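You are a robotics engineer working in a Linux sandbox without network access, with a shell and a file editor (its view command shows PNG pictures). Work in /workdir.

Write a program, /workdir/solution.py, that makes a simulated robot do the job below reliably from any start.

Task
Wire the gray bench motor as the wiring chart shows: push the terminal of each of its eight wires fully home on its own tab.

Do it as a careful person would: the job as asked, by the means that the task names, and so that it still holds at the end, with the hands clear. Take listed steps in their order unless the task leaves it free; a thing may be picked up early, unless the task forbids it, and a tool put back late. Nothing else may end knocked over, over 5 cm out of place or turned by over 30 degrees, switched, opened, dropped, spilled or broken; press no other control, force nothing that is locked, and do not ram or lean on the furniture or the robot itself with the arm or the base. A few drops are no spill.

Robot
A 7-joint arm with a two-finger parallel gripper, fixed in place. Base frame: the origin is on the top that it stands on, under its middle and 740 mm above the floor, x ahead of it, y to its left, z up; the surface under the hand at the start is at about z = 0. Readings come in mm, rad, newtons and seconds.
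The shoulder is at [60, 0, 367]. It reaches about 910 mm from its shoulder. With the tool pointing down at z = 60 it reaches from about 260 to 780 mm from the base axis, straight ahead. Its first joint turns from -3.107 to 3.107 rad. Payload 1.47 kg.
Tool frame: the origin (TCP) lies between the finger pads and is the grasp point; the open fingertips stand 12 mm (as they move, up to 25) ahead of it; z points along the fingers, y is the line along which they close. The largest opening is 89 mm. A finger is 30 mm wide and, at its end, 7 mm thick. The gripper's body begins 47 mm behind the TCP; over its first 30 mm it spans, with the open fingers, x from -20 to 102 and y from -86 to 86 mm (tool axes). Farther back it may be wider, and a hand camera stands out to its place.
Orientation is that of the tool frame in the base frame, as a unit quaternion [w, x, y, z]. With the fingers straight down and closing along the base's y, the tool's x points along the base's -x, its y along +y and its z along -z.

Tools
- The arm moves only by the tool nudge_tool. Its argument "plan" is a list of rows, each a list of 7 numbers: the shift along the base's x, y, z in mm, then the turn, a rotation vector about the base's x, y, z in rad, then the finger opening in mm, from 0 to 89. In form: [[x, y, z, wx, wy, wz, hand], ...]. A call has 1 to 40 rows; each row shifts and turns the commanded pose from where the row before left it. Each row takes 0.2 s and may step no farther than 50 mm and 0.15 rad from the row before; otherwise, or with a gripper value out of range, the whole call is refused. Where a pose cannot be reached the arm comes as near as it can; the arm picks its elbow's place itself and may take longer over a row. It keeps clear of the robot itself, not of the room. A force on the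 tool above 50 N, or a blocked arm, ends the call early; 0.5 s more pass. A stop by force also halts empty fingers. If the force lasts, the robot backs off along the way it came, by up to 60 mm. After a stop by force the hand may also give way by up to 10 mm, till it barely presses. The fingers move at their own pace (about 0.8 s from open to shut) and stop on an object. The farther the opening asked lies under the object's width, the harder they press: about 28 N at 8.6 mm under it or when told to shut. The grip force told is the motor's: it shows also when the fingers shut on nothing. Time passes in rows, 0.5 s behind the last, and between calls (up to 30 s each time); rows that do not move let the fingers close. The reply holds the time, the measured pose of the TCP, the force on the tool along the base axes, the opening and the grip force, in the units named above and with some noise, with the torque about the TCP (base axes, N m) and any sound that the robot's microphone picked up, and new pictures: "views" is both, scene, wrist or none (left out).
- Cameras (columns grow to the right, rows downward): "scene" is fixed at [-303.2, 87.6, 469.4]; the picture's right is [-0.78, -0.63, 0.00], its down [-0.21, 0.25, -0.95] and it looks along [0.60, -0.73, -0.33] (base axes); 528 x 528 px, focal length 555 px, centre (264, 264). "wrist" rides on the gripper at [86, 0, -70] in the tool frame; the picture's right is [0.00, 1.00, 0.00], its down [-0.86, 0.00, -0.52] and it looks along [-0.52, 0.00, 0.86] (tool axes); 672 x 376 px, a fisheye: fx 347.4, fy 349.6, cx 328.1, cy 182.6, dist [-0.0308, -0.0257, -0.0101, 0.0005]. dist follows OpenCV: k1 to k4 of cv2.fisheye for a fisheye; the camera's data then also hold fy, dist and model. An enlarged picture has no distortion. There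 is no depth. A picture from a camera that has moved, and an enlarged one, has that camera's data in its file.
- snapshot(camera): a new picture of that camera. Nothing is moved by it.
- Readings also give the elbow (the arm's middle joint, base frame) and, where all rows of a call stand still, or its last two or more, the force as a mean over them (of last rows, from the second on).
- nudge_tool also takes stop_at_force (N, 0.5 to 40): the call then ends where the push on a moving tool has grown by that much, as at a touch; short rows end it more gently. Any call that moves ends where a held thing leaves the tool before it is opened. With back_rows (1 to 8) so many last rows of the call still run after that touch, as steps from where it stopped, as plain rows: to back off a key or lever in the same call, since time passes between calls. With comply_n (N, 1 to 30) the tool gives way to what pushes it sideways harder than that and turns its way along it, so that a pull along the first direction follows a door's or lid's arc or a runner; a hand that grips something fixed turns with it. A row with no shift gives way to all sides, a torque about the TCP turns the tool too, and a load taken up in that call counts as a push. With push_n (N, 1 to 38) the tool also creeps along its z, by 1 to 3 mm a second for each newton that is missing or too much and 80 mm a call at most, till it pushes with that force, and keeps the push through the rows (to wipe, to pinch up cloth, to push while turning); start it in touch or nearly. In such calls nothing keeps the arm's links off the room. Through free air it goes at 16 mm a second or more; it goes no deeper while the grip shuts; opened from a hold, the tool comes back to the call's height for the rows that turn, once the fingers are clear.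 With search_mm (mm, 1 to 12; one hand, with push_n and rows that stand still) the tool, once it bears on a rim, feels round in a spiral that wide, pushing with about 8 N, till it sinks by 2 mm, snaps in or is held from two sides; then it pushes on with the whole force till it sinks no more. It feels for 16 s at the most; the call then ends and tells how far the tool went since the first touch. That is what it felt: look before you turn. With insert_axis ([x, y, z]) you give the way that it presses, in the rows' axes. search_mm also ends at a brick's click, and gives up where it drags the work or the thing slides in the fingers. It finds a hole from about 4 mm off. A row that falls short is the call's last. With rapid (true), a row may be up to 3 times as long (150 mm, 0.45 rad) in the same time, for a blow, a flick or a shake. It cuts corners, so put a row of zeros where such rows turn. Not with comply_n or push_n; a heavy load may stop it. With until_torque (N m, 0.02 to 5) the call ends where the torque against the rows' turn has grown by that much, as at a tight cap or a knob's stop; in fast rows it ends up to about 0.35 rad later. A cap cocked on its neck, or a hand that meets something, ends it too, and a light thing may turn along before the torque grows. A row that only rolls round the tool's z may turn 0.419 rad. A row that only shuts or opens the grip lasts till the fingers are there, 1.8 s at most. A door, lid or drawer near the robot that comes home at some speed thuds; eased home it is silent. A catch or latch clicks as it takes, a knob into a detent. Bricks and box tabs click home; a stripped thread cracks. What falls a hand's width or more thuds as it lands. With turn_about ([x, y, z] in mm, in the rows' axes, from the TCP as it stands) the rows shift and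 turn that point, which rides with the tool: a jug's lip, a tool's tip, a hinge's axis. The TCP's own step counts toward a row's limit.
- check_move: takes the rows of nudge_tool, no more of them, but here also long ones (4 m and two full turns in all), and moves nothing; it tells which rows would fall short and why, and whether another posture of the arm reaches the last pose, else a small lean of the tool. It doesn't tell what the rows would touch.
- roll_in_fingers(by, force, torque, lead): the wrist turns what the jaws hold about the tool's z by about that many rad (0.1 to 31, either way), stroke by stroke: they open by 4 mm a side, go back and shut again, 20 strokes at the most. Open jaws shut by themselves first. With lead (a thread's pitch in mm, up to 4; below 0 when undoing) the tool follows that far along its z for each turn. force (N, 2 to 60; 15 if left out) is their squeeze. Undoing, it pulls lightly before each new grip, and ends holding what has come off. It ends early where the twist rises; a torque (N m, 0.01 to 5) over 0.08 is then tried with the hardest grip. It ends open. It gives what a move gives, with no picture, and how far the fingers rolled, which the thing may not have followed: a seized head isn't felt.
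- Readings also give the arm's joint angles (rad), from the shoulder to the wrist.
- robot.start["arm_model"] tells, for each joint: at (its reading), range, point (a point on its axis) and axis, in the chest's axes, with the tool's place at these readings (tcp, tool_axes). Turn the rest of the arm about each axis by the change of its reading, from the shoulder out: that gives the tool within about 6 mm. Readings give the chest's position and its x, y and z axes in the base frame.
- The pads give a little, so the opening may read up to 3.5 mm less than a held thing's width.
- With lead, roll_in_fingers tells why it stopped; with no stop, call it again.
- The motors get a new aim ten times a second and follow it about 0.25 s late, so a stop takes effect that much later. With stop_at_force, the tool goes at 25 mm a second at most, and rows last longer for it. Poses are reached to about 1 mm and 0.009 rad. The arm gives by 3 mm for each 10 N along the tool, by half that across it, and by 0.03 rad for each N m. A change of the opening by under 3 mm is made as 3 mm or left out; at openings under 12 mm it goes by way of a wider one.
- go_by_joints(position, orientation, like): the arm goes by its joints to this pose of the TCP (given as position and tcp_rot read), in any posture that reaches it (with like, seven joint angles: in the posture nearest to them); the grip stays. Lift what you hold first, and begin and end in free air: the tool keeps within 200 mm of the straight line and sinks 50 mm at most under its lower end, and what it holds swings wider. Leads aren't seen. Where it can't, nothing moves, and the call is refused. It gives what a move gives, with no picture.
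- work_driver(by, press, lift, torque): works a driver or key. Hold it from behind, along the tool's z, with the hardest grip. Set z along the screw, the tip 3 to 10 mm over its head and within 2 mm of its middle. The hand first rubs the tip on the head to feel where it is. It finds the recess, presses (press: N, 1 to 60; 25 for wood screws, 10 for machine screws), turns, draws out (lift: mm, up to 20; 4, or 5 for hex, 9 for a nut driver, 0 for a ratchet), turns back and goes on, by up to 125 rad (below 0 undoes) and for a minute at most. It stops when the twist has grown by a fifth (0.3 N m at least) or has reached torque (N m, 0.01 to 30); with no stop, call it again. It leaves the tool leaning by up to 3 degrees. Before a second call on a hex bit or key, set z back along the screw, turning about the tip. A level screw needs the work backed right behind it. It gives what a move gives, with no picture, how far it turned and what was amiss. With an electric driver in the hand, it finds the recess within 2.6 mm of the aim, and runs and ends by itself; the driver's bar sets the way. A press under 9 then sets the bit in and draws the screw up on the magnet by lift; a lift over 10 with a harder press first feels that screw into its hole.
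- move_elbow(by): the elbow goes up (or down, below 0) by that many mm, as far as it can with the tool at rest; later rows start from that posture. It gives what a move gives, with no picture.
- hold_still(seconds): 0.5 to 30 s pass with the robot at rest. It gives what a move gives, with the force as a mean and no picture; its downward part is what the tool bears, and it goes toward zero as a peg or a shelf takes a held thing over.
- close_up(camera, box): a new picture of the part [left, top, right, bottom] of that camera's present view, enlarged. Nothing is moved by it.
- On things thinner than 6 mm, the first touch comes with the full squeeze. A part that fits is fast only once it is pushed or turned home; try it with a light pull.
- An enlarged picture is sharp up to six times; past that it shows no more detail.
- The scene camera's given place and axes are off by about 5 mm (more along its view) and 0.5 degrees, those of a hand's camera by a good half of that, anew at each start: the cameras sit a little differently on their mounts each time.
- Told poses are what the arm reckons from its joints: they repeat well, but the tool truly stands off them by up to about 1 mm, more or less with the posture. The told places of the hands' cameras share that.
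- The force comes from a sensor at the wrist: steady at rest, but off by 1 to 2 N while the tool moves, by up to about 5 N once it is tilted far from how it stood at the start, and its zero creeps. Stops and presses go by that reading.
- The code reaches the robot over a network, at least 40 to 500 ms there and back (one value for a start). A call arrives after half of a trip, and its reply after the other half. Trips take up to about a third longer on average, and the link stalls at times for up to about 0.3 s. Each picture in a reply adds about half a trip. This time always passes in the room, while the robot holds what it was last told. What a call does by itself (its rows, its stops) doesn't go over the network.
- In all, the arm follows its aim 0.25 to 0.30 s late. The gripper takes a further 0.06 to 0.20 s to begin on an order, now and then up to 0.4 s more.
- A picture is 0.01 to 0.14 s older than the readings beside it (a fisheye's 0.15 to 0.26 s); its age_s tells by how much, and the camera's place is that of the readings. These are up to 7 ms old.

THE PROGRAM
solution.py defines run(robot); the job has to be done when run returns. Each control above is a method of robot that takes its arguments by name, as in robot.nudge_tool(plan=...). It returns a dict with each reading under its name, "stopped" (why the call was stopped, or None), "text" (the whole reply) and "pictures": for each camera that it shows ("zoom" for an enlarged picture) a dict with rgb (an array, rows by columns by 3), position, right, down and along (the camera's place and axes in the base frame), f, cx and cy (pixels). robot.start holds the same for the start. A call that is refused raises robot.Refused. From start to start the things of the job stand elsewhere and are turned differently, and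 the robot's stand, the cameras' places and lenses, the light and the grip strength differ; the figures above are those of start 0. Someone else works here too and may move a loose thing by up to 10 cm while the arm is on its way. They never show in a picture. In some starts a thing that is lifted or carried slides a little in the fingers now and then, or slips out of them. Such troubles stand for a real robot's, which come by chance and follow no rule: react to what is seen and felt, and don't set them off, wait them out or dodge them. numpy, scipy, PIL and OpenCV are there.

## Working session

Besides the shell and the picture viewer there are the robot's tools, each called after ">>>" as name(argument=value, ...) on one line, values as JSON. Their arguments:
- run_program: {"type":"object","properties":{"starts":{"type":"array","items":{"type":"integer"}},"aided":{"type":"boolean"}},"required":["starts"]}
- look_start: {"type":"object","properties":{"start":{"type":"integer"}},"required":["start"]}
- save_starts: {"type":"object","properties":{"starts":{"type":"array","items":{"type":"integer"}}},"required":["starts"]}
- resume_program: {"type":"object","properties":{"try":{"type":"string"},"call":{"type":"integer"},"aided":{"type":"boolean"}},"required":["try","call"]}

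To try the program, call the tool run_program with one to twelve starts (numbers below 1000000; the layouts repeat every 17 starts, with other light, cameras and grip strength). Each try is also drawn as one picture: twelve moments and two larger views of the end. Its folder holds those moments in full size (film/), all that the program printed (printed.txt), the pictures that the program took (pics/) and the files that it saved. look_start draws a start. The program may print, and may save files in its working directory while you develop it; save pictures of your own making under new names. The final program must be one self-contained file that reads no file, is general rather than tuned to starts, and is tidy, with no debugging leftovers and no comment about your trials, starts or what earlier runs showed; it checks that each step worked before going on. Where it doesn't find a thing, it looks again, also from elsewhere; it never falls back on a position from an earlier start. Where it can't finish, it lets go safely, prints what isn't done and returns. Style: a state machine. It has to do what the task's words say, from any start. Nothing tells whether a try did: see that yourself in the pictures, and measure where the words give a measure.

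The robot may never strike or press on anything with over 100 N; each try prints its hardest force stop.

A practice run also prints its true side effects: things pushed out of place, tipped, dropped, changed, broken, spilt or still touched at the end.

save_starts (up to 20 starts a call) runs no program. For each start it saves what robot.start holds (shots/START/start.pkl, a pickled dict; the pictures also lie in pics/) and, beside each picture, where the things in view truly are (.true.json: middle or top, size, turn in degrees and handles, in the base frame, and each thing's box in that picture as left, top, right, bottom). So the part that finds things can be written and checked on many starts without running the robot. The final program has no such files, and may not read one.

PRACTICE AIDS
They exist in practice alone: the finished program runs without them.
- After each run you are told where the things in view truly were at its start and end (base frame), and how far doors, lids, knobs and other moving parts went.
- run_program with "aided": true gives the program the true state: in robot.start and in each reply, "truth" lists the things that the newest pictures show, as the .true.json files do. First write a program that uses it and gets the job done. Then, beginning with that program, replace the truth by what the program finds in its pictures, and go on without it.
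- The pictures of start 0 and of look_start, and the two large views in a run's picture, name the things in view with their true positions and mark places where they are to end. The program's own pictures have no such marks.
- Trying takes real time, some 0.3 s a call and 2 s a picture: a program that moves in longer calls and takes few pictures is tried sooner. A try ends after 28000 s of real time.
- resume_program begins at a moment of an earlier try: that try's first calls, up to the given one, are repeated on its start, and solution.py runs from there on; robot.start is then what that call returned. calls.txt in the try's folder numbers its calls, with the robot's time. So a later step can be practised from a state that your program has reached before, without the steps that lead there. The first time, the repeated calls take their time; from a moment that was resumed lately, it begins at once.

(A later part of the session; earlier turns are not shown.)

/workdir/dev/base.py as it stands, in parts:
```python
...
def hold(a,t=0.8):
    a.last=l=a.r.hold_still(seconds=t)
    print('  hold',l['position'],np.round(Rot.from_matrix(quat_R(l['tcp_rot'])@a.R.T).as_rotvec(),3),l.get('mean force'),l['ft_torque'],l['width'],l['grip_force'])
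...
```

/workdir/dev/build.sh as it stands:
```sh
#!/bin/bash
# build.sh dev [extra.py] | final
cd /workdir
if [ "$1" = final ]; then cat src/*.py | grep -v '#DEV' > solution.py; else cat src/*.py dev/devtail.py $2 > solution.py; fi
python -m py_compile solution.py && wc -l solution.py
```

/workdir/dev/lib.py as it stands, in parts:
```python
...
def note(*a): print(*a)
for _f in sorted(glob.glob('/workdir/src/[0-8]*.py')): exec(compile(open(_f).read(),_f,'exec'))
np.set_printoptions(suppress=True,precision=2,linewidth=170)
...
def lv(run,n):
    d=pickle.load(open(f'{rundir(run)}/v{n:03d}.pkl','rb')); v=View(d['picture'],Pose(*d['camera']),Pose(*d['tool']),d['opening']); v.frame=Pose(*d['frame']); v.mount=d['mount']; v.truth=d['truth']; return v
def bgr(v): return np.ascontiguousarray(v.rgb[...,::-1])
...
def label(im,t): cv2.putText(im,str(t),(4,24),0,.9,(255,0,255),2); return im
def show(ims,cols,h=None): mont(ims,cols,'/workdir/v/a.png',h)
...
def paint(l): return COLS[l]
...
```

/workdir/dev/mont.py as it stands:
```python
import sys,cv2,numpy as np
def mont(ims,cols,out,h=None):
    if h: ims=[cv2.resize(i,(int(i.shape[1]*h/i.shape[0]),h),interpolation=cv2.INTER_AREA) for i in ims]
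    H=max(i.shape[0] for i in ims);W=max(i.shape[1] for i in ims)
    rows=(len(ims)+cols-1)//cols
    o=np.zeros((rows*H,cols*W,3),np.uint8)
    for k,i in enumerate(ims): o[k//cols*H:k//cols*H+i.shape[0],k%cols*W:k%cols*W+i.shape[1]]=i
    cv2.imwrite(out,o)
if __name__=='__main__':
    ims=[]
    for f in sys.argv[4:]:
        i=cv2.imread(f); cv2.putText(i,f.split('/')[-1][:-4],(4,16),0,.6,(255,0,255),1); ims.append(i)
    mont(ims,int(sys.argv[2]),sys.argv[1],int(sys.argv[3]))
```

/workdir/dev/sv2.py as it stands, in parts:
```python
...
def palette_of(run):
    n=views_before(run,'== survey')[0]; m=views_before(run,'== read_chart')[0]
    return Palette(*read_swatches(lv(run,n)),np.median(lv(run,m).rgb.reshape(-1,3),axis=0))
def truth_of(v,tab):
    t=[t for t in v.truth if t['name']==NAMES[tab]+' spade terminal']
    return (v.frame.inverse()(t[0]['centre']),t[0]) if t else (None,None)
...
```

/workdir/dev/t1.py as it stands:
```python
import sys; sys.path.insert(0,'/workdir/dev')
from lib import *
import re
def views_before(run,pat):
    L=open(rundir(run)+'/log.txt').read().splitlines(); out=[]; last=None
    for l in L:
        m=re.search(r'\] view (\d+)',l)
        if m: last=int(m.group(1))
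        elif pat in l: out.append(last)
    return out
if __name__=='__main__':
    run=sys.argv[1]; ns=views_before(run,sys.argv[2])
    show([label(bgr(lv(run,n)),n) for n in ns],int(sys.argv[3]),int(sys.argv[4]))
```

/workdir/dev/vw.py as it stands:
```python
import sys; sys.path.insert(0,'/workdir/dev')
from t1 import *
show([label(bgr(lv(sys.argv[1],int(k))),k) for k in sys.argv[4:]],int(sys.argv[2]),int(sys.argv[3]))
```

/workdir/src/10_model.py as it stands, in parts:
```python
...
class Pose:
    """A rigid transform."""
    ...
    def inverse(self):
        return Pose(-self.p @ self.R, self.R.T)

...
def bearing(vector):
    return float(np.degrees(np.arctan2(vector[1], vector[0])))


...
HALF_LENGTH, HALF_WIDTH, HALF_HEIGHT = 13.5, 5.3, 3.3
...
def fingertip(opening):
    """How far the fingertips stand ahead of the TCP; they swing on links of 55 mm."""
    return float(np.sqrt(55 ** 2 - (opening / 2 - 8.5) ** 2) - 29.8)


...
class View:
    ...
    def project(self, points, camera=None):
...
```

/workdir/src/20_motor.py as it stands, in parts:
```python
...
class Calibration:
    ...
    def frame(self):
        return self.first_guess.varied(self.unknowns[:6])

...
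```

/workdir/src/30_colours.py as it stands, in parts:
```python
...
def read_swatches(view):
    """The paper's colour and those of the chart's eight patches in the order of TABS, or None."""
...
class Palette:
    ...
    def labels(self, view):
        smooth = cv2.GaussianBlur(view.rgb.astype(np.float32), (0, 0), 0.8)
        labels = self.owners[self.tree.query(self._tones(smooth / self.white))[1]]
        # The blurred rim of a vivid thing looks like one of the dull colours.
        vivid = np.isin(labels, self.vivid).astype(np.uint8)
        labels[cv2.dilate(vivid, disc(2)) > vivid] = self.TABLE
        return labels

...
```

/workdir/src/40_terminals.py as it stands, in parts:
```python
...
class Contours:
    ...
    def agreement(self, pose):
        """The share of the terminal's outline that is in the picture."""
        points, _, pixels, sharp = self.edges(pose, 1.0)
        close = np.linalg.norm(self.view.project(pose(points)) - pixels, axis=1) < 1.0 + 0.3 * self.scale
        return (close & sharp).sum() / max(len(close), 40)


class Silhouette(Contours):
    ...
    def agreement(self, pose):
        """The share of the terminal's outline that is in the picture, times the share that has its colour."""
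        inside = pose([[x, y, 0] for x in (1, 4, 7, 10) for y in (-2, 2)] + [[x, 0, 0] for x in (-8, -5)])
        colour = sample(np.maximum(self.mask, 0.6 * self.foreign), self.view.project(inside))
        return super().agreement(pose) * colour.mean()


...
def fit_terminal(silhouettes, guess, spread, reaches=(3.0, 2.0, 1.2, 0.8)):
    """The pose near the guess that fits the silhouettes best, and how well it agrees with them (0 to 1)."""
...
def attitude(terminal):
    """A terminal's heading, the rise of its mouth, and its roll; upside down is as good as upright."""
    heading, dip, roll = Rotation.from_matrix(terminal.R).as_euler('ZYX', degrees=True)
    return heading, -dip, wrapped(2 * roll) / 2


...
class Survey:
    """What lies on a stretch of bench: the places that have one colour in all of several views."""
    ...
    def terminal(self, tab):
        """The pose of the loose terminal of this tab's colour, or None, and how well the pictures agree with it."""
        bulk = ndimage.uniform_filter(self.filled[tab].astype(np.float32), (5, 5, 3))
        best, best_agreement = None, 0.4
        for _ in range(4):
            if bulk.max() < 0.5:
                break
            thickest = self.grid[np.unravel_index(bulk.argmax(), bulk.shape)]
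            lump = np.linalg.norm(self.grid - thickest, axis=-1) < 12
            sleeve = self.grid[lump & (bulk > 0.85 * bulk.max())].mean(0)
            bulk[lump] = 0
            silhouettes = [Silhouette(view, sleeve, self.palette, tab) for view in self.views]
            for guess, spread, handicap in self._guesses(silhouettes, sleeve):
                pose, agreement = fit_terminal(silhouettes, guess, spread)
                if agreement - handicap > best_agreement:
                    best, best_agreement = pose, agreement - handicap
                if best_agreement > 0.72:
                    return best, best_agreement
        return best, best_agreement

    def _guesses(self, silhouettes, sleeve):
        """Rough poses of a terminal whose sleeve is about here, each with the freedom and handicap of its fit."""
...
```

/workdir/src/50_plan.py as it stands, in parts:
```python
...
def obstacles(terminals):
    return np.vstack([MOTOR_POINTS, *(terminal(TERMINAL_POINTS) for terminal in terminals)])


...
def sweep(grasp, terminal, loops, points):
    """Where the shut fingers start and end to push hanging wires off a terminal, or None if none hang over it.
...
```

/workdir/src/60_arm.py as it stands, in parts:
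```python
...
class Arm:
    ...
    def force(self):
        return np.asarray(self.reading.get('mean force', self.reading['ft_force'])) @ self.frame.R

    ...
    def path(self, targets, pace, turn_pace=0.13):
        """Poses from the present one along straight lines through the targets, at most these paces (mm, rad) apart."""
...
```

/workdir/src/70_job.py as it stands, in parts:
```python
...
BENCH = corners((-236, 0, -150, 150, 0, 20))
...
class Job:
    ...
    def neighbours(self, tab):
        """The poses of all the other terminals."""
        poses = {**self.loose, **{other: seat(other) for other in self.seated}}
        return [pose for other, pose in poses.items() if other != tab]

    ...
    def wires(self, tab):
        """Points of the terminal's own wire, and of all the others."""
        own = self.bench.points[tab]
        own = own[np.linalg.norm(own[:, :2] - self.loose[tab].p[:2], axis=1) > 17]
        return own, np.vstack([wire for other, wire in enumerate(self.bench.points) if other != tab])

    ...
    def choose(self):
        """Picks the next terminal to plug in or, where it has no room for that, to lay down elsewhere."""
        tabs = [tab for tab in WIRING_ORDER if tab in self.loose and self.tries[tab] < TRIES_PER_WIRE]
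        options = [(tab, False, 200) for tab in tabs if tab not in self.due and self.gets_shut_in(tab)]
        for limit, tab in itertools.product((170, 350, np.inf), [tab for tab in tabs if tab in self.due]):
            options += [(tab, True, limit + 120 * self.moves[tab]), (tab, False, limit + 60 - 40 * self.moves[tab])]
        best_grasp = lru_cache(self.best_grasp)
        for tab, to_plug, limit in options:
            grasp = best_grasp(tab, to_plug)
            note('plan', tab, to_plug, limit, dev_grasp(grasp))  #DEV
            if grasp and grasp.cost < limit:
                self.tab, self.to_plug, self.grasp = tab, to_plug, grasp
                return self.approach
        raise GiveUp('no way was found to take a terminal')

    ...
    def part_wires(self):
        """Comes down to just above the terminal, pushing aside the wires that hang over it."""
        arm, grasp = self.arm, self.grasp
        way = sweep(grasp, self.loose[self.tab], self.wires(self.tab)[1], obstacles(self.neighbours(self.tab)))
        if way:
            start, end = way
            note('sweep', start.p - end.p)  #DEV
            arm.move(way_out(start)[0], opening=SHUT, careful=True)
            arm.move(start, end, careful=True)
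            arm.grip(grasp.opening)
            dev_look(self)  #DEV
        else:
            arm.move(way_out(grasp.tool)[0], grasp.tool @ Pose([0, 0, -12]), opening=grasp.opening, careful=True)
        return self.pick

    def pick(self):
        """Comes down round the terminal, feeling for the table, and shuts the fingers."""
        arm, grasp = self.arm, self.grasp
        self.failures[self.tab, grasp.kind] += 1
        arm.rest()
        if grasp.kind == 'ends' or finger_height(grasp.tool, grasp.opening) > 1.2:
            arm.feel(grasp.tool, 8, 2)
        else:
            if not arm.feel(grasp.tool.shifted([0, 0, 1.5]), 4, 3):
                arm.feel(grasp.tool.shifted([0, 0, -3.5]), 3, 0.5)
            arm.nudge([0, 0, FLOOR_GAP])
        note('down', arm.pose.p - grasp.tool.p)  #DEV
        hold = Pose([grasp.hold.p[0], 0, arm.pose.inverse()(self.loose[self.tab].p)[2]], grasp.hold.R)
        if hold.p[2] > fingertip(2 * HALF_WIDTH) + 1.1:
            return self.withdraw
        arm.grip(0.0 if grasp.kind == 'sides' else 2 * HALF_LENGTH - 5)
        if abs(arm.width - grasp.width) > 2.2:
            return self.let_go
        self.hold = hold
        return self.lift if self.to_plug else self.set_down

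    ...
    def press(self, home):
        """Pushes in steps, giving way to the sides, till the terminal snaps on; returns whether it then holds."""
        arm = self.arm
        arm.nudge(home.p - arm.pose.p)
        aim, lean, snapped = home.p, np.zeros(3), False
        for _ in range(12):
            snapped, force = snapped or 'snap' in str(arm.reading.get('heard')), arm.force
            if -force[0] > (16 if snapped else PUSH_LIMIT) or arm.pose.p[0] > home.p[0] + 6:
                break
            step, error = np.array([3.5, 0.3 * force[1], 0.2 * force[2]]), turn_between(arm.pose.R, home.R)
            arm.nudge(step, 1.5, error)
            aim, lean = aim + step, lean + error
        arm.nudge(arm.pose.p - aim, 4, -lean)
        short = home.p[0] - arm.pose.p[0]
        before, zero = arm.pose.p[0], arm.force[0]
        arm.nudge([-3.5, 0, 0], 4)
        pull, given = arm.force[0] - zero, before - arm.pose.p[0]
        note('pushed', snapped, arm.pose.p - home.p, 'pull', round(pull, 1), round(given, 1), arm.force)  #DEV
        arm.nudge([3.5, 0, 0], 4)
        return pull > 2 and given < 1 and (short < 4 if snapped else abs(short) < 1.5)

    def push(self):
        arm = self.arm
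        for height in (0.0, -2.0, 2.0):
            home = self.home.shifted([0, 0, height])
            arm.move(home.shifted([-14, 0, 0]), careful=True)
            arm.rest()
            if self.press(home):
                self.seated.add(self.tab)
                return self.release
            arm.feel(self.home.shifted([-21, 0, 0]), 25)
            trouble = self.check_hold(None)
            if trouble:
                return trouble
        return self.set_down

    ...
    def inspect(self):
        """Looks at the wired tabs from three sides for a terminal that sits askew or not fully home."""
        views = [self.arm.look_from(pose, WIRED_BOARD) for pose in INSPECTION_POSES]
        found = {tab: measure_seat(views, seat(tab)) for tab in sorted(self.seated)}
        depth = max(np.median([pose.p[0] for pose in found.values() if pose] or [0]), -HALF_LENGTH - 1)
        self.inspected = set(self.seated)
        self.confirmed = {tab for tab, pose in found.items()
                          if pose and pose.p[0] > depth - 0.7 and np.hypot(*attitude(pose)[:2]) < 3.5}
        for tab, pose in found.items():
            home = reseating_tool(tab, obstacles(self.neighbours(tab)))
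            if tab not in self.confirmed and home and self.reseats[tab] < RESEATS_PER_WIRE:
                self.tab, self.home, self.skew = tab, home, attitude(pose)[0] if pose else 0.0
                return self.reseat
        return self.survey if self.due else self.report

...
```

View /workdir/v/a.png

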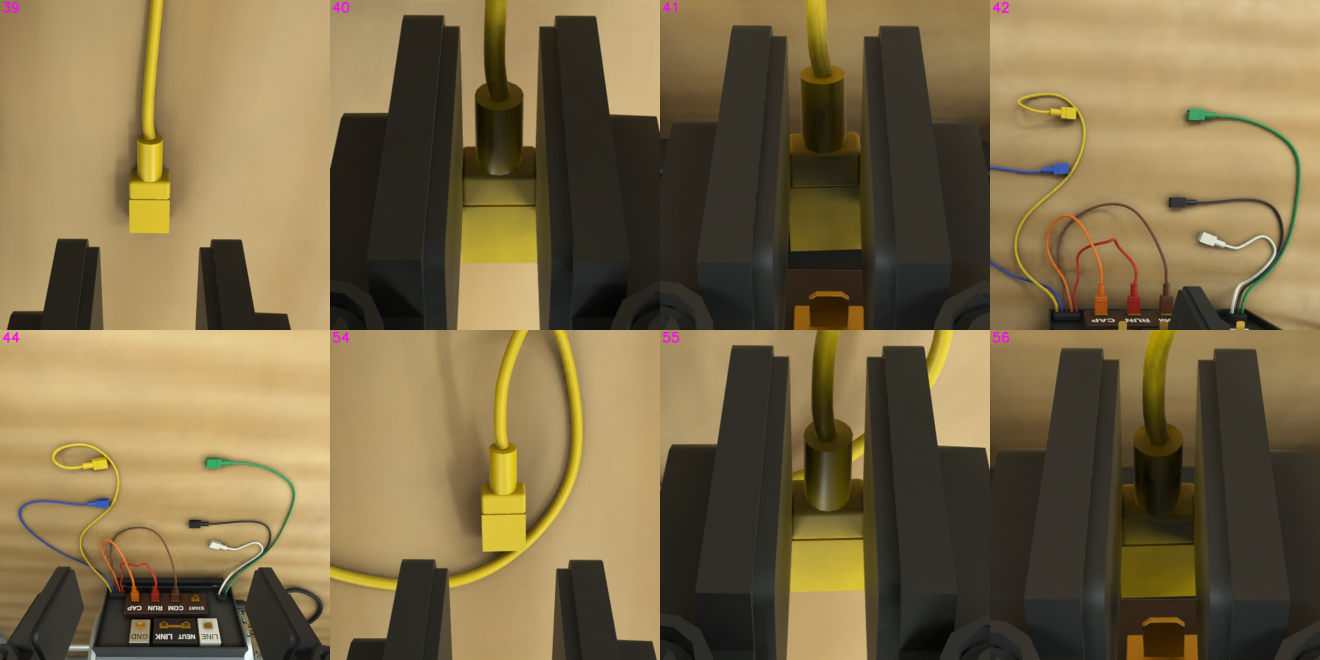

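```bash
cd /workdir; cat > dev/dbg.py <<'E'
import sys; sys.path.insert(0,'/workdir/dev')
from sv2 import *
import lib
run,n,tab=sys.argv[1],int(sys.argv[2]),int(sys.argv[3])
V=[lv(run,k) for k in range(n-2,n+1)]; P=palette_of(run); S=Survey(V,P,BENCH)
p,t=truth_of(V[-1],tab); print(p,t['yaw'],t['tilt'])
_f=lib.fit_terminal
def f(s,g,sp,*a):
    r=_f(s,g,sp,*a); print(g.p,np.round(attitude(g)),'->',r[0].p,np.round(attitude(r[0])),round(r[1],2),[round(x.agreement(r[0]),2) for x in s]); return r
lib.fit_terminal=f
g,a=S.terminal(tab)
ims=[]
for v in V:
    c=v.project(p).astype(int); sl=np.s_[max(c[1]-50,0):c[1]+50,max(c[0]-50,0):c[0]+50]
    ims+=[cv2.resize(x[sl],(300,300),interpolation=0) for x in (bgr(v),paint(P.labels(v)))]
show(ims[::2]+ims[1::2],3)
E
python dev/dbg.py 023_start0 44 0; sed -n '/c181\] == approach/,/c230/p' runs/023_start10/log.txt | grep -v 'w89\|== \|view' | cut -c1-150 | tail -42
```

```text
[-191.03  -81.88    8.12] -1.0 70
[-191.46  -73.46    3.3 ] [90. -0.  0.] -> [-192.1   -75.27    3.3 ] [96.  0. -0.] 0.25 [np.float64(0.25), np.float64(0.31), np.float64(0.18)]
[-193.67  -75.92   10.09] [100. -25.   0.] -> [-191.15  -77.24    9.66] [ 91. -20.   6.] 0.38 [np.float64(0.29), np.float64(0.47), np.float64(0.36)]
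[-193.67  -75.92   10.09] [100. -25.  60.] -> [-191.69  -77.92    7.29] [ 95. -32.  56.] 0.39 [np.float64(0.45), np.float64(0.47), np.float64(0.25)]
[-193.67  -75.92   10.09] [100. -25. -60.] -> [-191.32  -78.03   10.55] [ 93. -17. -46.] 0.39 [np.float64(0.36), np.float64(0.33), np.float64(0.48)]
[-190.27  -79.73   17.36] [90. -0.  0.] -> [-191.03  -79.88   10.54] [ 91. -19.   6.] 0.55 [np.float64(0.42), np.float64(0.62), np.float64(0.63)]
[-190.27  -79.73   17.36] [90. -0. 60.] -> [-190.73  -80.23   10.89] [ 92. -12.  33.] 0.58 [np.float64(0.53), np.float64(0.64), np.float64(0.56)]
[-190.27  -79.73   17.36] [ 90.  -0. -60.] -> [-191.08  -79.67   10.73] [ 91. -19. -42.] 0.53 [np.float64(0.39), np.float64(0.63), np.float64(0.58)]
[-189.23  -83.37    9.94] [-70.  25.   0.] -> [-191.57  -79.81   10.71] [-68.  25. -28.] 0.24 [np.float64(0.21), np.float64(0.21), np.float64(0.29)]
[-189.23  -83.37    9.94] [-70.  25.  60.] -> [-192.38  -79.49   12.31] [-71.  30.  68.] 0.35 [np.float64(0.39), np.float64(0.34), np.float64(0.31)]
[-189.23  -83.37    9.94] [-70.  25. -60.] -> [-192.18  -80.7     8.29] [-73.   8. -80.] 0.33 [np.float64(0.29), np.float64(0.24), np.float64(0.48)]
[-192.67  -74.67    3.3 ] [90. -0.  0.] -> [-192.03  -75.59    3.3 ] [99. -0. -0.] 0.3 [np.float64(0.3), np.float64(0.33), np.float64(0.27)]
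[-192.67  -71.2     3.11] [ 90. -25.   0.] -> [-191.28  -73.92    7.56] [ 90. -26.   8.] 0.3 [np.float64(0.28), np.float64(0.3), np.float64(0.32)]
[-192.67  -71.2     3.11] [ 90. -25.  60.] -> [-192.34  -74.82    4.2 ] [ 89. -14.  62.] 0.31 [np.float64(0.26), np.float64(0.31), np.float64(0.37)]
[-192.67  -71.2     3.11] [ 90. -25. -60.] -> [-191.15  -75.06    7.35] [ 91. -31. -52.] 0.33 [np.float64(0.24), np.float64(0.34), np.float64(0.4)]
   c189 n4 w17 [-115.4  -58.9   26.1] yaw87.1 tilt0.2 F [ 0.3 -0.1 -0. ] 16.8 0.0 j-0.0,0.0,0.2,0.4  
   c190 n8 w17 [-115.5  -59.4   25.1] yaw87.1 tilt0.0 F [0.2 0.2 0.4] 17.3 0.1 j-0.0,0.0,0.2,0.4  stopped in row 7: the force on the tool changed by a
   c191 n1 w17 [-116.2  -59.2   25. ] yaw87.1 tilt0.0 F [ 0.2 -0.2  0.1] 16.8 0.0 j-0.0,0.0,0.2,0.4  
[289s c191] down [-0.3  -0.2  -0.64]
   c192 n1 w0 [-116.4  -59.3   25.9] yaw87.1 tilt0.0 F [0.2 0.3 1.1] 10.3 27.9 j-0.0,0.0,0.2,0.4  
   c193 n6 w0 [-116.4  -58.6   55.7] yaw87.1 tilt0.0 F [ 0.2  0.  -0.2] 10.3 28.0 j-0.0,0.0,0.3,0.4  
[293s c195] agreement 0.97 [-0.75  0.    0.  ] [-0.  0.]
[293s c195] hold [-12.     0.    21.66] [-11.25   0.    21.66] 10.3 ('TRUE', array([-12.62,  -0.02,  22.9 ]), 91)
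   c196 n38 w0 [-47.5  14.7  75.9] yaw0.1 tilt4.1 F [ 0.2 -0.2 -0. ] 10.8 27.9 j-0.1,0.4,0.3,1.8  
[305s c198] agreement 0.96 [-0.    0.    0.03] [2. 0.]
[305s c198] hold [-11.25   0.    21.66] [-11.25  -0.    21.63] 10.8 ('TRUE', array([-12.4 ,  -0.23,  22.56]), 95)
   c199 n2 w0 [-39.7  14.9  76.4] yaw0.2 tilt4.1 F [-0.1 -0.2 -0.1] 10.8 28.1 j-0.1,0.4,0.3,1.8  
   c201 n7 w0 [-32.3  15.1  76.1] yaw-0.4 tilt3.4 F [-10.9   0.6   4.1] 10.8 27.5 j-0.1,0.3,0.3,1.9  
   c202 n3 w0 [-32.4  14.7  75.4] yaw-0.3 tilt3.7 F [-15.6  -0.3   3.2] 10.8 27.9 j-0.1,0.4,0.3,1.9  
   c203 n3 w0 [-32.2  14.8  75.4] yaw-0.2 tilt3.7 F [-20.2  -0.4   3.7] 10.8 28.2 j-0.1,0.3,0.3,1.9  
   c204 n3 w0 [-31.6  15.3  75.5] yaw-0.4 tilt3.4 F [-26.   -1.2   3.6] 10.8 28.0 j-0.1,0.3,0.3,1.9  
   c205 n3 w0 [-31.4  15.2  75.2] yaw-0.1 tilt3.9 F [-31.3   0.2   5.5] 10.3 27.6 j-0.1,0.4,0.3,1.9  
   c206 n5 w0 [-31.3  15.1  75.3] yaw0.0 tilt3.6 F [-1.2 -1.9 -0. ] 10.3 26.8 j-0.1,0.3,0.3,1.9  
   c207 n1 w0 [-31.5  15.1  75.4] yaw0.2 tilt4.1 F [ 4.2 -2.4 -2.2] 10.3 27.6 j-0.1,0.4,0.3,1.9  
[319s c207] pushed False [-5.31  0.09 -0.53] pull 5.4 0.2 [ 4.2 -2.4 -2.2]
   c208 n1 w0 [-31.5  15.1  75.5] yaw0.1 tilt3.8 F [ 0.3 -0.4  0.2] 10.3 27.9 j-0.1,0.3,0.3,1.9  
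   c209 n4 w0 [-46.9  15.3  75.7] yaw-0.2 tilt4.1 F [ 0.6 -0.2 -0.2] 10.3 27.8 j-0.1,0.4,0.3,1.8  
[322s c211] agreement 0.9 [0.25 0.   0.07] [4. 0.]
[322s c211] hold [-11.25  -0.    21.63] [-11.49  -0.    21.55] 10.3 ('TRUE', array([-11.74,  -0.41,  22.7 ]), 99)
   c212 n2 w0 [-39.8  15.7  73.4] yaw-0.2 tilt3.2 F [ 0.3 -0.3 -0.1] 10.3 27.8 j-0.1,0.3,0.3,1.9  
   c214 n7 w0 [-26.7  14.4  73. ] yaw0.1 tilt3.0 F [-0.9 -0.3 -1.2] 10.3 28.0 j-0.1,0.3,0.3,1.9  
   c215 n3 w0 [-26.6  14.3  72.8] yaw-0.2 tilt2.8 F [-7.   0.1  1.4] 10.3 28.2 j-0.1,0.3,0.3,1.9  
   c216 n3 w0 [-26.4  14.2  72.9] yaw-0.3 tilt2.4 F [-13.8   0.4   2.4] 10.3 27.7 j-0.1,0.3,0.3,1.9  
   c217 n3 w0 [-26.4  14.5  72.5] yaw-0.3 tilt2.9 F [-18.8   0.6   4.4] 10.8 27.6 j-0.1,0.3,0.3,1.9  
   c218 n3 w0 [-26.3  14.4  72.6] yaw-0.4 tilt2.6 F [-23.9  -0.5   2.1] 10.8 28.7 j-0.1,0.3,0.3,1.9  
   c219 n3 w0 [-26.3  14.4  72.3] yaw-0.3 tilt2.9 F [-30.    0.2   4.1] 10.8 28.4 j-0.1,0.3,0.3,1.9  
   c220 n5 w0 [-26.4  14.3  72. ] yaw-0.1 tilt3.3 F [-2.5  0.9  0.2] 10.3 28.3 j-0.1,0.3,0.3,1.9  
   c221 n1 w0 [-29.   14.   72.4] yaw0.0 tilt3.4 F [ 0.3  0.5 -0.5] 10.3 27.8 j-0.1,0.3,0.3,1.9  
[337s c221] pushed False [-2.99 -1.01 -1.22] pull 2.8 2.6 [ 0.3  0.5 -0.5]
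   c222 n1 w0 [-26.4  13.8  72.4] yaw-0.1 tilt3.3 F [-1.1 -0.2 -0.1] 10.3 27.8 j-0.1,0.3,0.3,1.9  
   c223 n6 w0 [-46.4  15.6  75.1] yaw0.0 tilt2.7 F [0.4 0.  0.2] 10.3 28.3 j-0.1,0.3,0.3,1.9  
[341s c225] agreement 0.94 [-0.26  0.   -0.6 ] [-6.  0.]
[341s c225] hold [-11.49  -0.    21.55] [-11.3    0.    22.18] 10.3 ('TRUE', array([-11.48,  -0.84,  22.96]), 93)
   c226 n2 w0 [-39.5  14.4  79.9] yaw-0.2 tilt2.2 F [ 0.1 -0.2 -0.4] 10.3 28.2 j-0.2,0.3,0.3,1.9  
   c228 n7 w0 [-31.7  15.2  78.5] yaw-0.5 tilt1.7 F [-9.4 -1.1  1.3] 10.3 27.7 j-0.2,0.3,0.3,2.0  
   c229 n3 w0 [-30.3  15.1  78.5] yaw-0.2 tilt1.6 F [-13.4  -0.9   3. ] 10.3 28.0 j-0.2,0.3,0.3,2.0  
   c230 n3 w0 [-26.   15.2  78.1] yaw-0.0 tilt2.0 F [-12.8  -0.3   0.9] 10.3 27.9 j-0.2,0.3,0.3,1.9 snap 
```

View /workdir/v/a.png

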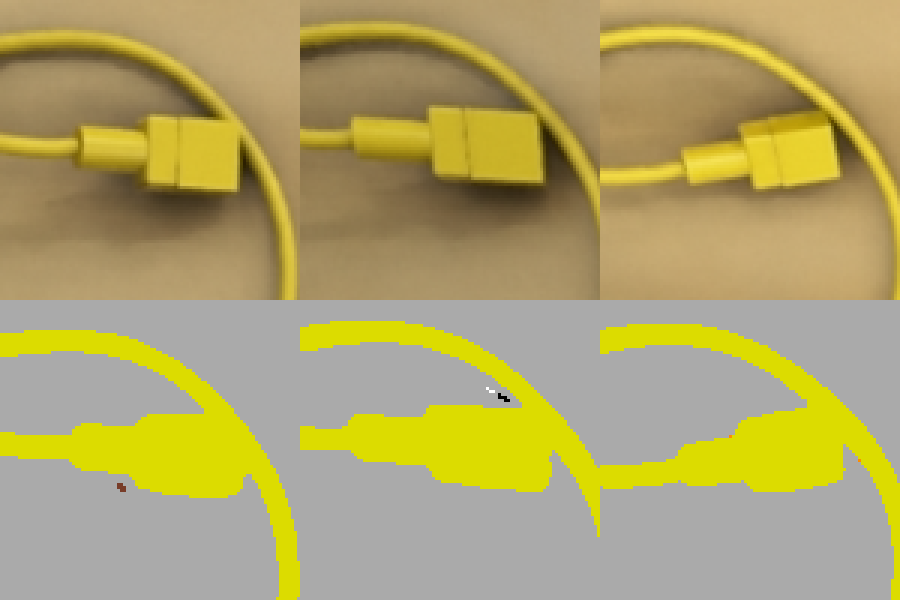

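```bash
cd /workdir; cat > dev/ps.py <<'E'
import sys,re,glob,numpy as np
np.set_printoptions(suppress=True,precision=1,linewidth=200)
num=lambda t:[float(x) for x in re.findall(r'-?\d+\.?\d*',t)]
A=[]
for run in sys.argv[1:]:
  for f in sorted(glob.glob(f'/workdir/runs/{run}/log.txt')):
    L=open(f).read().splitlines()
    for i,l in enumerate(L):
        if '] down' in l: z=[num(L[i+k])[5] if L[i+k].startswith('   c') else np.nan for k in (-2,-1,1)]
        if '== push' in l:
            k=next((k for k in range(i,len(L)) if 'pushed' in L[k]),None)
            if k is None: continue
            rows=[num(x) for x in L[i+1:k] if x.startswith('   c')]; sn=[j for j,x in enumerate([x for x in L[i+1:k] if x.startswith('   c')]) if 'snap' in x]
            r=np.array([x[:11] for x in rows]); res=num(L[k].split('pushed')[1])
            print(f.split('/')[-2][4:],l[-1],np.array(z),'res',res[2],'tilt',r[0,7],'z',r[[0,1,-2],5]%42,'Fx',r[1:-2,8].round().astype(int),'Fy',r[1:-2,9].round().astype(int),'Fz',r[1:-2,10].round().astype(int),sn)
            if sn: A.append([*z,res[2]])
A=np.array(A); real=A[:,1]+A[:,3]
for n,e in (('pre',A[:,1]),('post',A[:,2]),('mean',A[:,1:3].mean(1)),('const',25.5)): print(n,np.mean(real-e).round(2),np.std(real-e).round(2))
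E
python dev/ps.py '023*'
```

```text
start0 2 [25.8 25.8 25.7] res -0.3 tilt 2.1 z [35.1 35.5 35.5] Fx [ -7 -10 -13 -13 -16] Fy [1 2 0 1 0] Fz [0 1 0 1 1] [4]
start0 3 [24.6 24.7 24.6] res 0.28 tilt 2.3 z [35.1 34.8 35.1] Fx [ -7 -11 -13 -15 -16] Fy [1 0 2 1 2] Fz [0 0 1 1 2] [5]
start0 1 [25. 25. 25.] res 0.5 tilt 2.4 z [34.7 34.4 35.4] Fx [ -8 -11 -14 -18 -18] Fy [0 2 2 2 1] Fz [0 3 2 2 1] [5]
start0 0 [ nan 33.6 33.6] res -0.09 tilt 2.1 z [35.5 35.6 35.7] Fx [ -9 -12 -15 -15 -20] Fy [3 1 0 0 2] Fz [4 2 1 1 4] [4]
start0 5 [ nan 28.5 28.6] res 1.95 tilt 2.3 z [36.2 38.2 39.1] Fx [ -9 -10 -14 -11 -16 -19] Fy [ 2  2  2 -2  1  0] Fz [5 4 4 1 3 2] [4]
start0 4 [24.9 24.9 24.9] res -0.28 tilt -0.1 z [35.3 35.8 35.4] Fx [-10 -12 -11 -16] Fy [ 2  2 -1  2] Fz [3 2 0 3] [3]
start0 6 [24.9 24.9 24.9] res -0.37 tilt -2.5 z [36.4 36.6 36.1] Fx [ -8  -9 -14 -12 -16] Fy [ 4  1  2 -1  1] Fz [ 4  1  2 -1  2] [4]
start0 7 [25.2 25.2 25.3] res -0.87 tilt 0.1 z [36.1 35.7 35.1] Fx [ -8 -11 -12 -12 -15 -18] Fy [ 3  2  2  1 -1  1] Fz [3 1 1 1 0 1] [4]
start10 2 [26.4 26.4 27.5] res 0.7 tilt 2.0 z [36.2 36.2 37.1] Fx [-10 -14 -20 -24 -28 -27] Fy [ 0 -1  0 -1  0  1] Fz [4 4 5 4 4 5] [6]
start10 3 [26.6 26.6 26.5] res 0.13 tilt 2.1 z [37.  36.8 36.7] Fx [-10 -13 -10 -16] Fy [1 0 0 1] Fz [3 2 1 3] [3]
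start10 1 [25.1 25.  25.9] res -0.53 tilt 4.1 z [34.4 34.1 33.3] Fx [-11 -16 -20 -26 -31] Fy [ 1  0  0 -1  0] Fz [4 3 4 4 6] []
start10 0 [25.  25.  25.1] res -0.11 tilt 1.9 z [34.3 34.8 34.6] Fx [-11 -14 -13 -18] Fy [ 0 -1 -1  1] Fz [4 3 1 3] [3]
start10 5 [25.8 25.9 25.8] res 0.39 tilt -0.2 z [35.7 36.7 36.6] Fx [-10 -14 -13 -18] Fy [ 0  0 -1  0] Fz [4 3 2 3] [3]
start10 4 [25.1 25.1 25.1] res -0.54 tilt -1.9 z [34.9 35.  35.1] Fx [-10 -14 -12 -18] Fy [-1 -1 -1  0] Fz [2 3 0 3] [3]
start10 6 [25.  25.  24.9] res -0.1 tilt 0.0 z [35.3 35.7 35.7] Fx [-11 -14 -14 -19] Fy [ 1 -1  1  1] Fz [4 3 3 4] [3]
start10 7 [24.9 24.9 24.9] res -0.3 tilt -0.1 z [35.  35.4 35.3] Fx [ -9 -13 -10 -17] Fy [ 0  0 -1  1] Fz [1 2 0 2] [3]
start4 3 [25.5 25.5 25.4] res -0.23 tilt 2.6 z [35.1 35.5 35.3] Fx [ -8 -11 -14 -13 -18] Fy [0 2 0 0 3] Fz [0 1 1 1 4] [4]
start4 1 [25.3 25.3 25.3] res -0.27 tilt 2.0 z [35.6 35.4 35.2] Fx [ -9 -12 -15 -14 -18] Fy [1 1 1 1 1] Fz [3 2 3 1 2] [4]
start4 0 [25.2 25.2 25.2] res -0.71 tilt 2.2 z [35.8 34.6 34.4] Fx [-10 -12 -16 -14 -20] Fy [2 1 1 0 1] Fz [3 2 3 1 3] [4]
start9 2 [26.5 26.5 26.5] res -0.17 tilt -0.1 z [37.5 37.5 37.5] Fx [ -7 -10 -12 -15 -14 -18] Fy [ 2  3  2  3 -1  1] Fz [2 3 2 3 0 1] [5]
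start9 3 [24.9 24.9 24.9] res -0.28 tilt 2.3 z [34.7 34.2 34.1] Fx [ -7  -9 -12 -14 -13 -18] Fy [4 1 3 2 0 2] Fz [4 1 2 2 1 2] [5]
start9 1 [25.  25.  24.9] res -0.19 tilt 2.2 z [34.8 34.6 34.7] Fx [ -7 -10 -13 -12 -15 -19] Fy [3 3 2 1 0 2] Fz [3 3 2 2 2 3] [4]
start9 0 [24.8 24.8 24.8] res -0.14 tilt 1.8 z [35.4 34.9 34.7] Fx [ -9 -11 -14 -13 -17] Fy [2 1 1 2 2] Fz [4 2 2 3 2] [4]
start9 5 [25.  25.  24.9] res -0.87 tilt -0.1 z [36.6 35.5 35.4] Fx [ -9 -11 -14 -13 -18] Fy [4 2 3 1 2] Fz [2 2 1 0 2] [4]
start9 4 [25.  25.  24.9] res -0.49 tilt -0.1 z [35.7 35.6 35.3] Fx [ -9 -11 -14 -13 -18] Fy [4 4 2 1 3] Fz [4 3 2 1 2] [4]
start9 6 [25.2 25.2 24.9] res -0.64 tilt 0.0 z [35.2 35.8 35.4] Fx [ -7 -10 -13 -11 -15 -19] Fy [2 1 2 0 1 3] Fz [2 2 2 1 2 3] [4]
start9 7 [25.2 25.2 25.1] res -0.72 tilt 2.3 z [36.3 35.9 35.5] Fx [ -8 -11 -13 -16 -16] Fy [3 3 4 1 1] Fz [3 2 3 0 1] [5]
pre -0.14 0.57
post -0.15 0.53
mean -0.15 0.54
const 0.09 2.03
```

```bash
cd /workdir; python - <<'E'
def sub(p,a,b):
    p='/workdir/src/'+p; s=open(p).read(); assert s.count(a)==1,(p,a,s.count(a)); open(p,'w').write(s.replace(a,b))
sub('40_terminals.py','''        best, best_agreement = None, 0.4
        for _ in range(4):''','''        best, best_agreement = None, 0.0
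        for _ in range(4):''')
sub('40_terminals.py','''            for guess, spread, handicap in self._guesses(silhouettes, sleeve):
                pose, agreement = fit_terminal(silhouettes, guess, spread)
                if agreement - handicap > best_agreement:
                    best, best_agreement = pose, agreement - handicap
''','''            for guess, spread, handicap in self._guesses(silhouettes, sleeve):
                pose, agreement = fit_terminal(silhouettes, guess, spread)
                if 0.35 < agreement < 0.6:
                    pose, agreement = max((fit_terminal(silhouettes, pose @ Pose([slide, 0, 0]), spread)
                                           for slide in (-3.5, 0, 3.5)), key=lambda fit: fit[1])
                handicap += 0.001 * abs(attitude(pose)[2])
                if agreement > max(0.4 + handicap / 3, best_agreement + handicap):
                    best, best_agreement = pose, agreement - handicap
''')
sub('70_job.py','''        way = sweep(grasp, self.loose[self.tab], self.wires(self.tab)[1], obstacles(self.neighbours(self.tab)))
''','''        loops = np.vstack([np.empty((0, 3)), *(self.bench.points[tab] for tab in self.seated)])
        way = sweep(grasp, self.loose[self.tab], loops, obstacles(self.neighbours(self.tab)))
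''')
sub('70_job.py','''            options += [(tab, True, limit + 120 * self.moves[tab]), (tab, False, limit + 60 - 40 * self.moves[tab])]
''','''            # A terminal that is hard to take is not put off, since the other wires would shut it in.
            patience = 60 + 75 * (self.failures[tab, 'sides'] + self.failures[tab, 'ends']) - 40 * self.moves[tab]
            options += [(tab, True, limit + 120 * self.moves[tab]), (tab, False, limit + patience)]
''')
sub('70_job.py','''        hold = Pose([grasp.hold.p[0], 0, arm.pose.inverse()(self.loose[self.tab].p)[2]], grasp.hold.R)
        if hold.p[2] > fingertip(2 * HALF_WIDTH) + 1.1:
            return self.withdraw
''','''        middle = self.loose[self.tab].p
        if arm.pose.inverse()(middle)[2] > fingertip(2 * HALF_WIDTH) + 1.1:
            return self.withdraw
''')
sub('70_job.py','''        self.hold = hold
        return self.lift''','''        self.hold = Pose([grasp.hold.p[0], 0, arm.pose.inverse()(middle)[2]], grasp.hold.R)
        return self.lift''')
sub('70_job.py','0.3 * force[1], 0.2 * force[2]]','0.3 * force[1], 0.3 * force[2]]')
sub('70_job.py','(0.0, -2.0, 2.0)','(0.0, 1.5, -1.5)')
sub('70_job.py','attitude(pose)[:2]) < 3.5','attitude(pose)[:2]) < 4.5')
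E
cat > dev/ed.py <<'E'
def sub(p,a,b):
    import glob
    p=glob.glob('/workdir/src/'+p+'*')[0]; s=open(p).read(); assert s.count(a)==1,(p,a,s.count(a)); open(p,'w').write(s.replace(a,b))
E
python dev/dbg.py 023_start0 44 0 | tail -1;  time python dev/sv2.py 2 023_start0 023_start4 023_start9 023_start10
```

```text
[-192.67  -71.2     3.11] [ 90. -25. -60.] -> [-191.15  -75.06    7.35] [ 91. -31. -52.] 0.33 [np.float64(0.24), np.float64(0.34), np.float64(0.4)]
start0 v14 6 OFF [-136.  -92.    3.] [-137.  -91.    6.] [97.  0. 20.] 0.64
start0 v38 3 GHOST [-33. -89.  16.] [-133.  -45.  -49.] 0.27
start0 v47 4 MISSED [-102.   47.    3.] t90
start0 v47 5 MISSED [-61.  80.   3.] t90
start0 v47 7 MISSED [-190.   60.    3.] t90
start0 v53 5 MISSED [-61.  80.   3.] t90
start9 v45 3 GHOST [-32. -85.  18.] [-137.  -42.  -46.] 0.26
start9 v60 3 GHOST [-39. -85.  21.] [-162.  -14.  -62.] 0.27
start9 v72 2 GHOST [ -9. -16.  46.] [174.   6.  81.] 0.22
start9 v72 3 GHOST [-42. -90.  14.] [15.  9. 61.] 0.28
start10 v24 0 MISSED [-188.  -30.    3.] t90
start10 v38 3 GHOST [-39. -84.  20.] [-159.  -20.  -66.] 0.24
start10 v53 3 GHOST [-39. -85.  20.] [-159.  -21.  -67.] 0.25
start10 v65 3 GHOST [-43. -86.  19.] [-168.   -7.  -63.] 0.25
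114 [0.4  0.58 0.66 0.91 0.97]
real	2m0.025s
user	3m40.830s
sys	0m6.295s
```

```bash
cd /workdir; python dev/dbg.py 023_start10 24 0 | head -12 | cut -c1-170
```

```text
[-187.69  -30.42    2.56] 88.0 90
[-192.02  -39.15    3.3 ] [110.  -0.   0.] -> [-187.92  -38.31    3.3 ] [90.  0. -0.] 0.3 [np.float64(0.32), np.float64(0.14), np.float64(0.43)]
[-187.73  -39.45    2.82] [90. -0.  0.] -> [-187.61  -41.37    3.5 ] [88.  4. 12.] 0.21 [np.float64(0.18), np.float64(0.13), np.float64(0.31)]
[-187.73  -39.45    2.82] [90. -0. 60.] -> [-187.53  -41.59    2.51] [89. -3. 29.] 0.16 [np.float64(0.07), np.float64(0.07), np.float64(0.34)]
[-187.73  -39.45    2.82] [ 90.  -0. -60.] -> [-188.09  -41.82    3.03] [ 91.   0. -56.] 0.18 [np.float64(0.12), np.float64(0.13), np.float64(0.28)]
[-13.81 -99.63  26.89] [70. 25.  0.] -> [-13.41 -99.26  25.93] [71. 30. 53.] 0.33 [np.float64(0.4), np.float64(0.29), np.float64(0.29)]
[-13.81 -99.63  26.89] [70. 25. 60.] -> [ -13.87 -100.95   23.48] [70. 23. 66.] 0.38 [np.float64(0.57), np.float64(0.22), np.float64(0.35)]
[ -14.98 -103.98   22.14] [70. 23. 66.] -> [ -15.49 -105.07   21.09] [74. 22. 65.] 0.38 [np.float64(0.58), np.float64(0.24), np.float64(0.32)]
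[ -13.87 -100.95   23.48] [70. 23. 66.] -> [ -14.   -100.88   23.85] [72. 25. 59.] 0.33 [np.float64(0.44), np.float64(0.22), np.float64(0.33)]
[-12.75 -97.92  24.83] [70. 23. 66.] -> [-12.96 -98.73  24.82] [69. 25. 59.] 0.32 [np.float64(0.43), np.float64(0.22), np.float64(0.32)]
[-13.81 -99.63  26.89] [ 70.  25. -60.] -> [ -10.09 -100.82   24.87] [50. 18. 35.] 0.3 [np.float64(0.17), np.float64(0.27), np.float64(0.45)]
[-191.13  -75.92    3.3 ] [100.  -0.   0.] -> [-190.06  -74.69    3.3 ] [99.  0.  0.] 0.09 [np.float64(0.08), np.float64(0.07), np.float64(0.12)]
```

View /workdir/v/a.png

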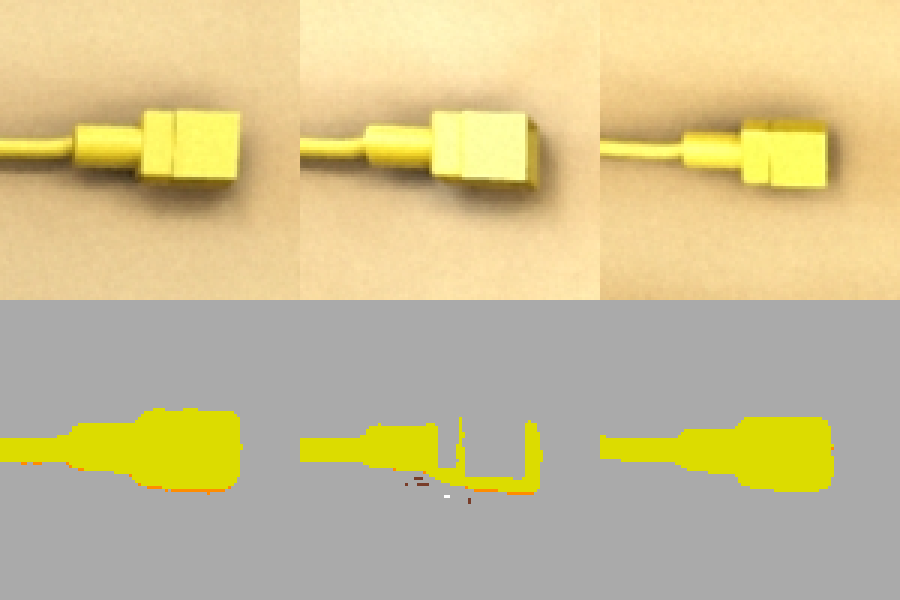

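```bash
cd /workdir; cat > /tmp/a.py <<'E'
import sys; sys.path.insert(0,'/workdir/dev')
from sv2 import *
run='023_start10'
n=views_before(run,'== survey')[0]; m=views_before(run,'== read_chart')[0]
print(read_swatches(lv(run,n)),np.median(lv(run,m).rgb.reshape(-1,3),axis=0))
for k in (22,23,24):
    v=lv(run,k)
    for tab in (0,1,3,4,5,6,7):
        p,t=truth_of(lv(run,24),tab); h=np.radians(t['yaw']+90-bearing(v.frame.R[:,0]))
        c=v.project(p+[7*np.cos(h),7*np.sin(h),3]).astype(int); print(k,tab,v.rgb[c[1]-2:c[1]+3,c[0]-2:c[0]+3].reshape(-1,3).mean(0).round(), v.rgb[c[1]-40,c[0]],end=' | ')
    print()
E
python /tmp/a.py;  python dev/vw.py 023_start10 3 400 22 23 24
```

```text
(array([199.43, 202.75, 190.34], dtype=float32), array([[249.15, 221.13,  53.1 ],
       [125.41,  86.87,  68.44],
       [197.95,  70.66,  64.12],
       [231.11, 123.6 ,  50.56],
       [ 73.54,  76.02,  77.6 ],
       [254.38, 254.38, 254.32],
       [ 74.27, 111.66, 212.67],
       [ 60.28, 161.28,  97.68]], dtype=float32)) [220. 187. 127.]
22 0 [254. 250. 105.] [244 215 160] | 22 1 [143.  97.  74.] [214 179 125] | 22 3 [255. 151.  67.] [174 143 100] | 22 4 [68. 69. 70.] [226 191 131] | 22 5 [254. 254. 254.] [88 85 77] | 22 6 [ 85. 123. 221.] [232 203 151] | 22 7 [ 84. 201. 131.] [248 222 164] | 
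23 0 [254. 254. 161.] [253 242 183] | 23 1 [154. 109.  85.] [226 193 132] | 23 3 [254. 161.  73.] [139 112  77] | 23 4 [79. 82. 80.] [240 204 144] | 23 5 [255. 255. 255.] [114 102  78] | 23 6 [ 92. 130. 233.] [246 217 159] | 23 7 [108. 220. 151.] [254 237 174] | 
24 0 [254. 254.  99.] [255 232 166] | 24 1 [145.  92.  62.] [233 195 130] | 24 3 [254. 156.  59.] [171 141  91] | 24 4 [61. 63. 61.] [236 200 133] | 24 5 [255. 254. 255.] [234 197 131] | 24 6 [ 65. 114. 230.] [247 217 155] | 24 7 [ 72. 207. 126.] [253 229 163] | 
```

View /workdir/v/a.png

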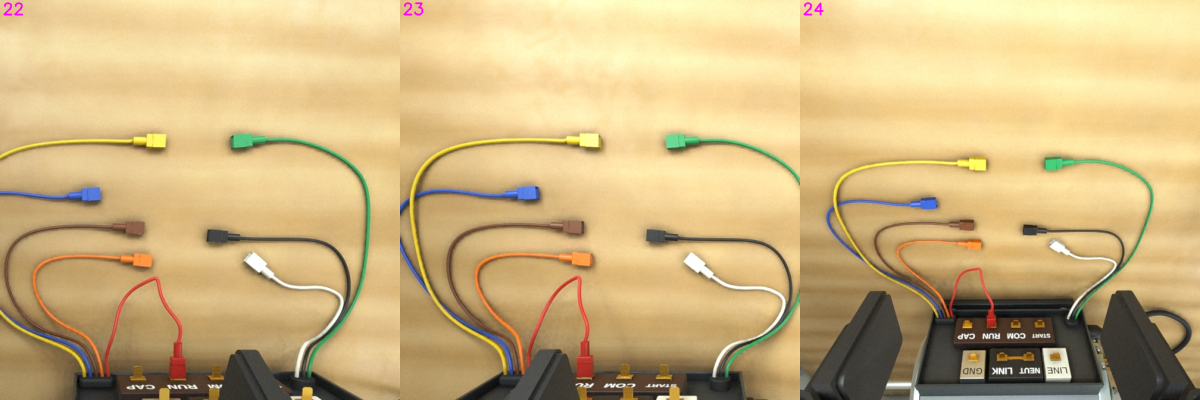

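```bash
cd /workdir; python - <<'E'
import sys; sys.path.insert(0,'dev')
from ed import sub
sub('30','''(0.2, 0.3, 0.45, 0.6, 0.8, 1.0, 1.3) for''','''(0.2, 0.3, 0.45, 0.6, 0.8, 1.0, 1.15, 1.3, 1.45) for''')
sub('30','''            looks += [np.sqrt(np.maximum(paint ** 2 - 45 ** 2, 0.3 * paint ** 2)) * light for light in (0.75, 1.0, 1.25)]
''','''            matt = np.sqrt(np.maximum(paint ** 2 - 45 ** 2, 0.3 * paint ** 2))
            looks += [matt * light for light in (0.75, 1.0, 1.25)]
            looks += [paint * light for light in (1.25, 1.5) if np.median(paint) > 180]
''')
sub('30','''        self.tree = cKDTree(self._tones(np.array([shade for _, shade in shades])))
''','''        self.tree = cKDTree(self._tones(np.array([self._exposed(shade) for _, shade in shades])))
''')
sub('30','''    @staticmethod
    def _tones''','''    def _exposed(self, rgb):
        """A colour as the camera gives it: what is too bright burns out toward white."""
        return np.minimum(rgb + max(np.sort(rgb)[1:].mean() - 255, 0), 255 / self.white)

    @staticmethod
    def _tones''')
sub('40','''        best, best_agreement = None, 0.0
''','''        best, best_agreement = None, 0.0
''')
E
cat > dev/lb.py <<'E'
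import sys; sys.path.insert(0,'/workdir/dev')
from sv2 import *
ims=[]
for a in sys.argv[1:]:
    run,n=a.split(':'); v=lv(run,int(n)); ims+=[label(paint(palette_of(run).labels(v)),a)]
show(ims,4,330)
E
python dev/lb.py 023_start10:22 023_start10:23 023_start10:39 023_start0:13 023_start4:13 023_start9:13 019_start2:13 019_start15:13;  python dev/sv2.py 3 023_start10 023_start4 019_start2 019_start15 019_start6 | grep -v GHOST
```

```text
129 [0.63 0.69 0.78 0.92 0.97]
```

View /workdir/v/a.png

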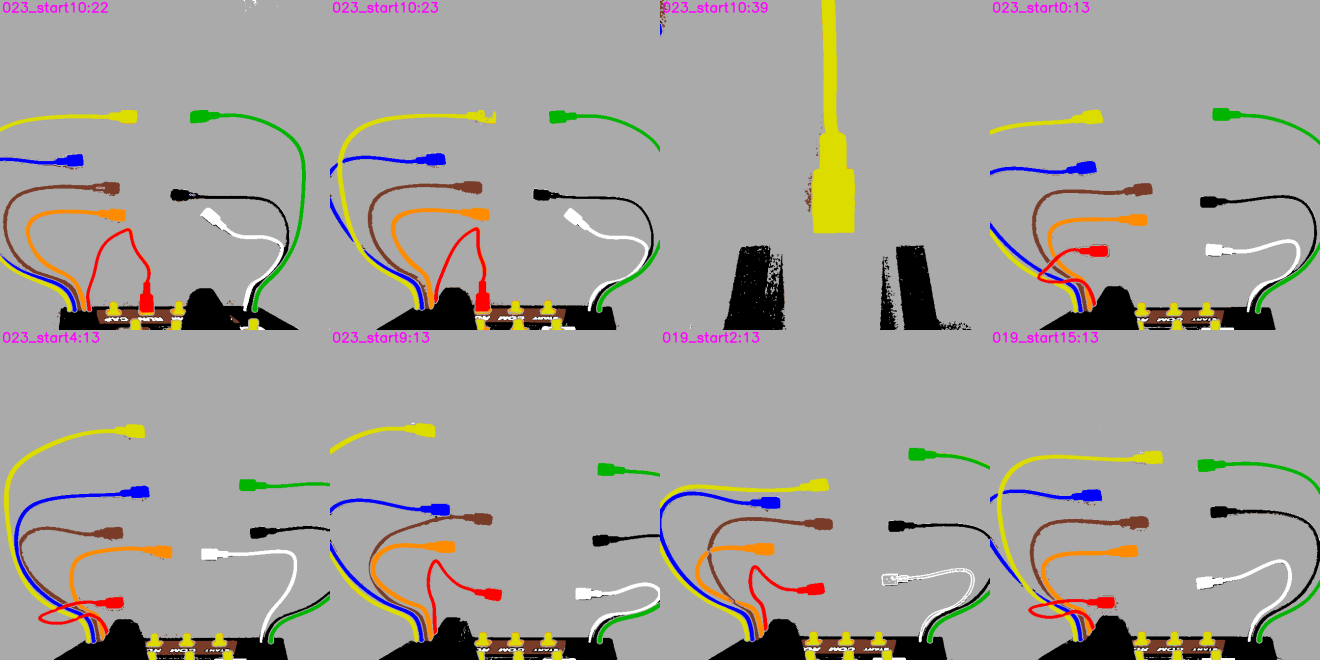

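```bash
cd /workdir; python - <<'E'
import sys; sys.path.insert(0,'dev')
from ed import sub
sub('30','''for glare in (70, 110)]
''','''for glare in (70, 110)]
        shades = [(owner, shade) for owner, shade in shades if self._exposed(shade).min() < 215]
''')
sub('30','1.15, 1.3, 1.45)','1.1, 1.2, 1.3, 1.4)')
sub('30','(1.25, 1.5) if','(1.25, 1.4, 1.55) if')
E
python dev/lb.py 023_start10:23 019_start2:12 019_start2:13 019_start2:14; dev/build.sh dev
```

```text
1574 solution.py
```

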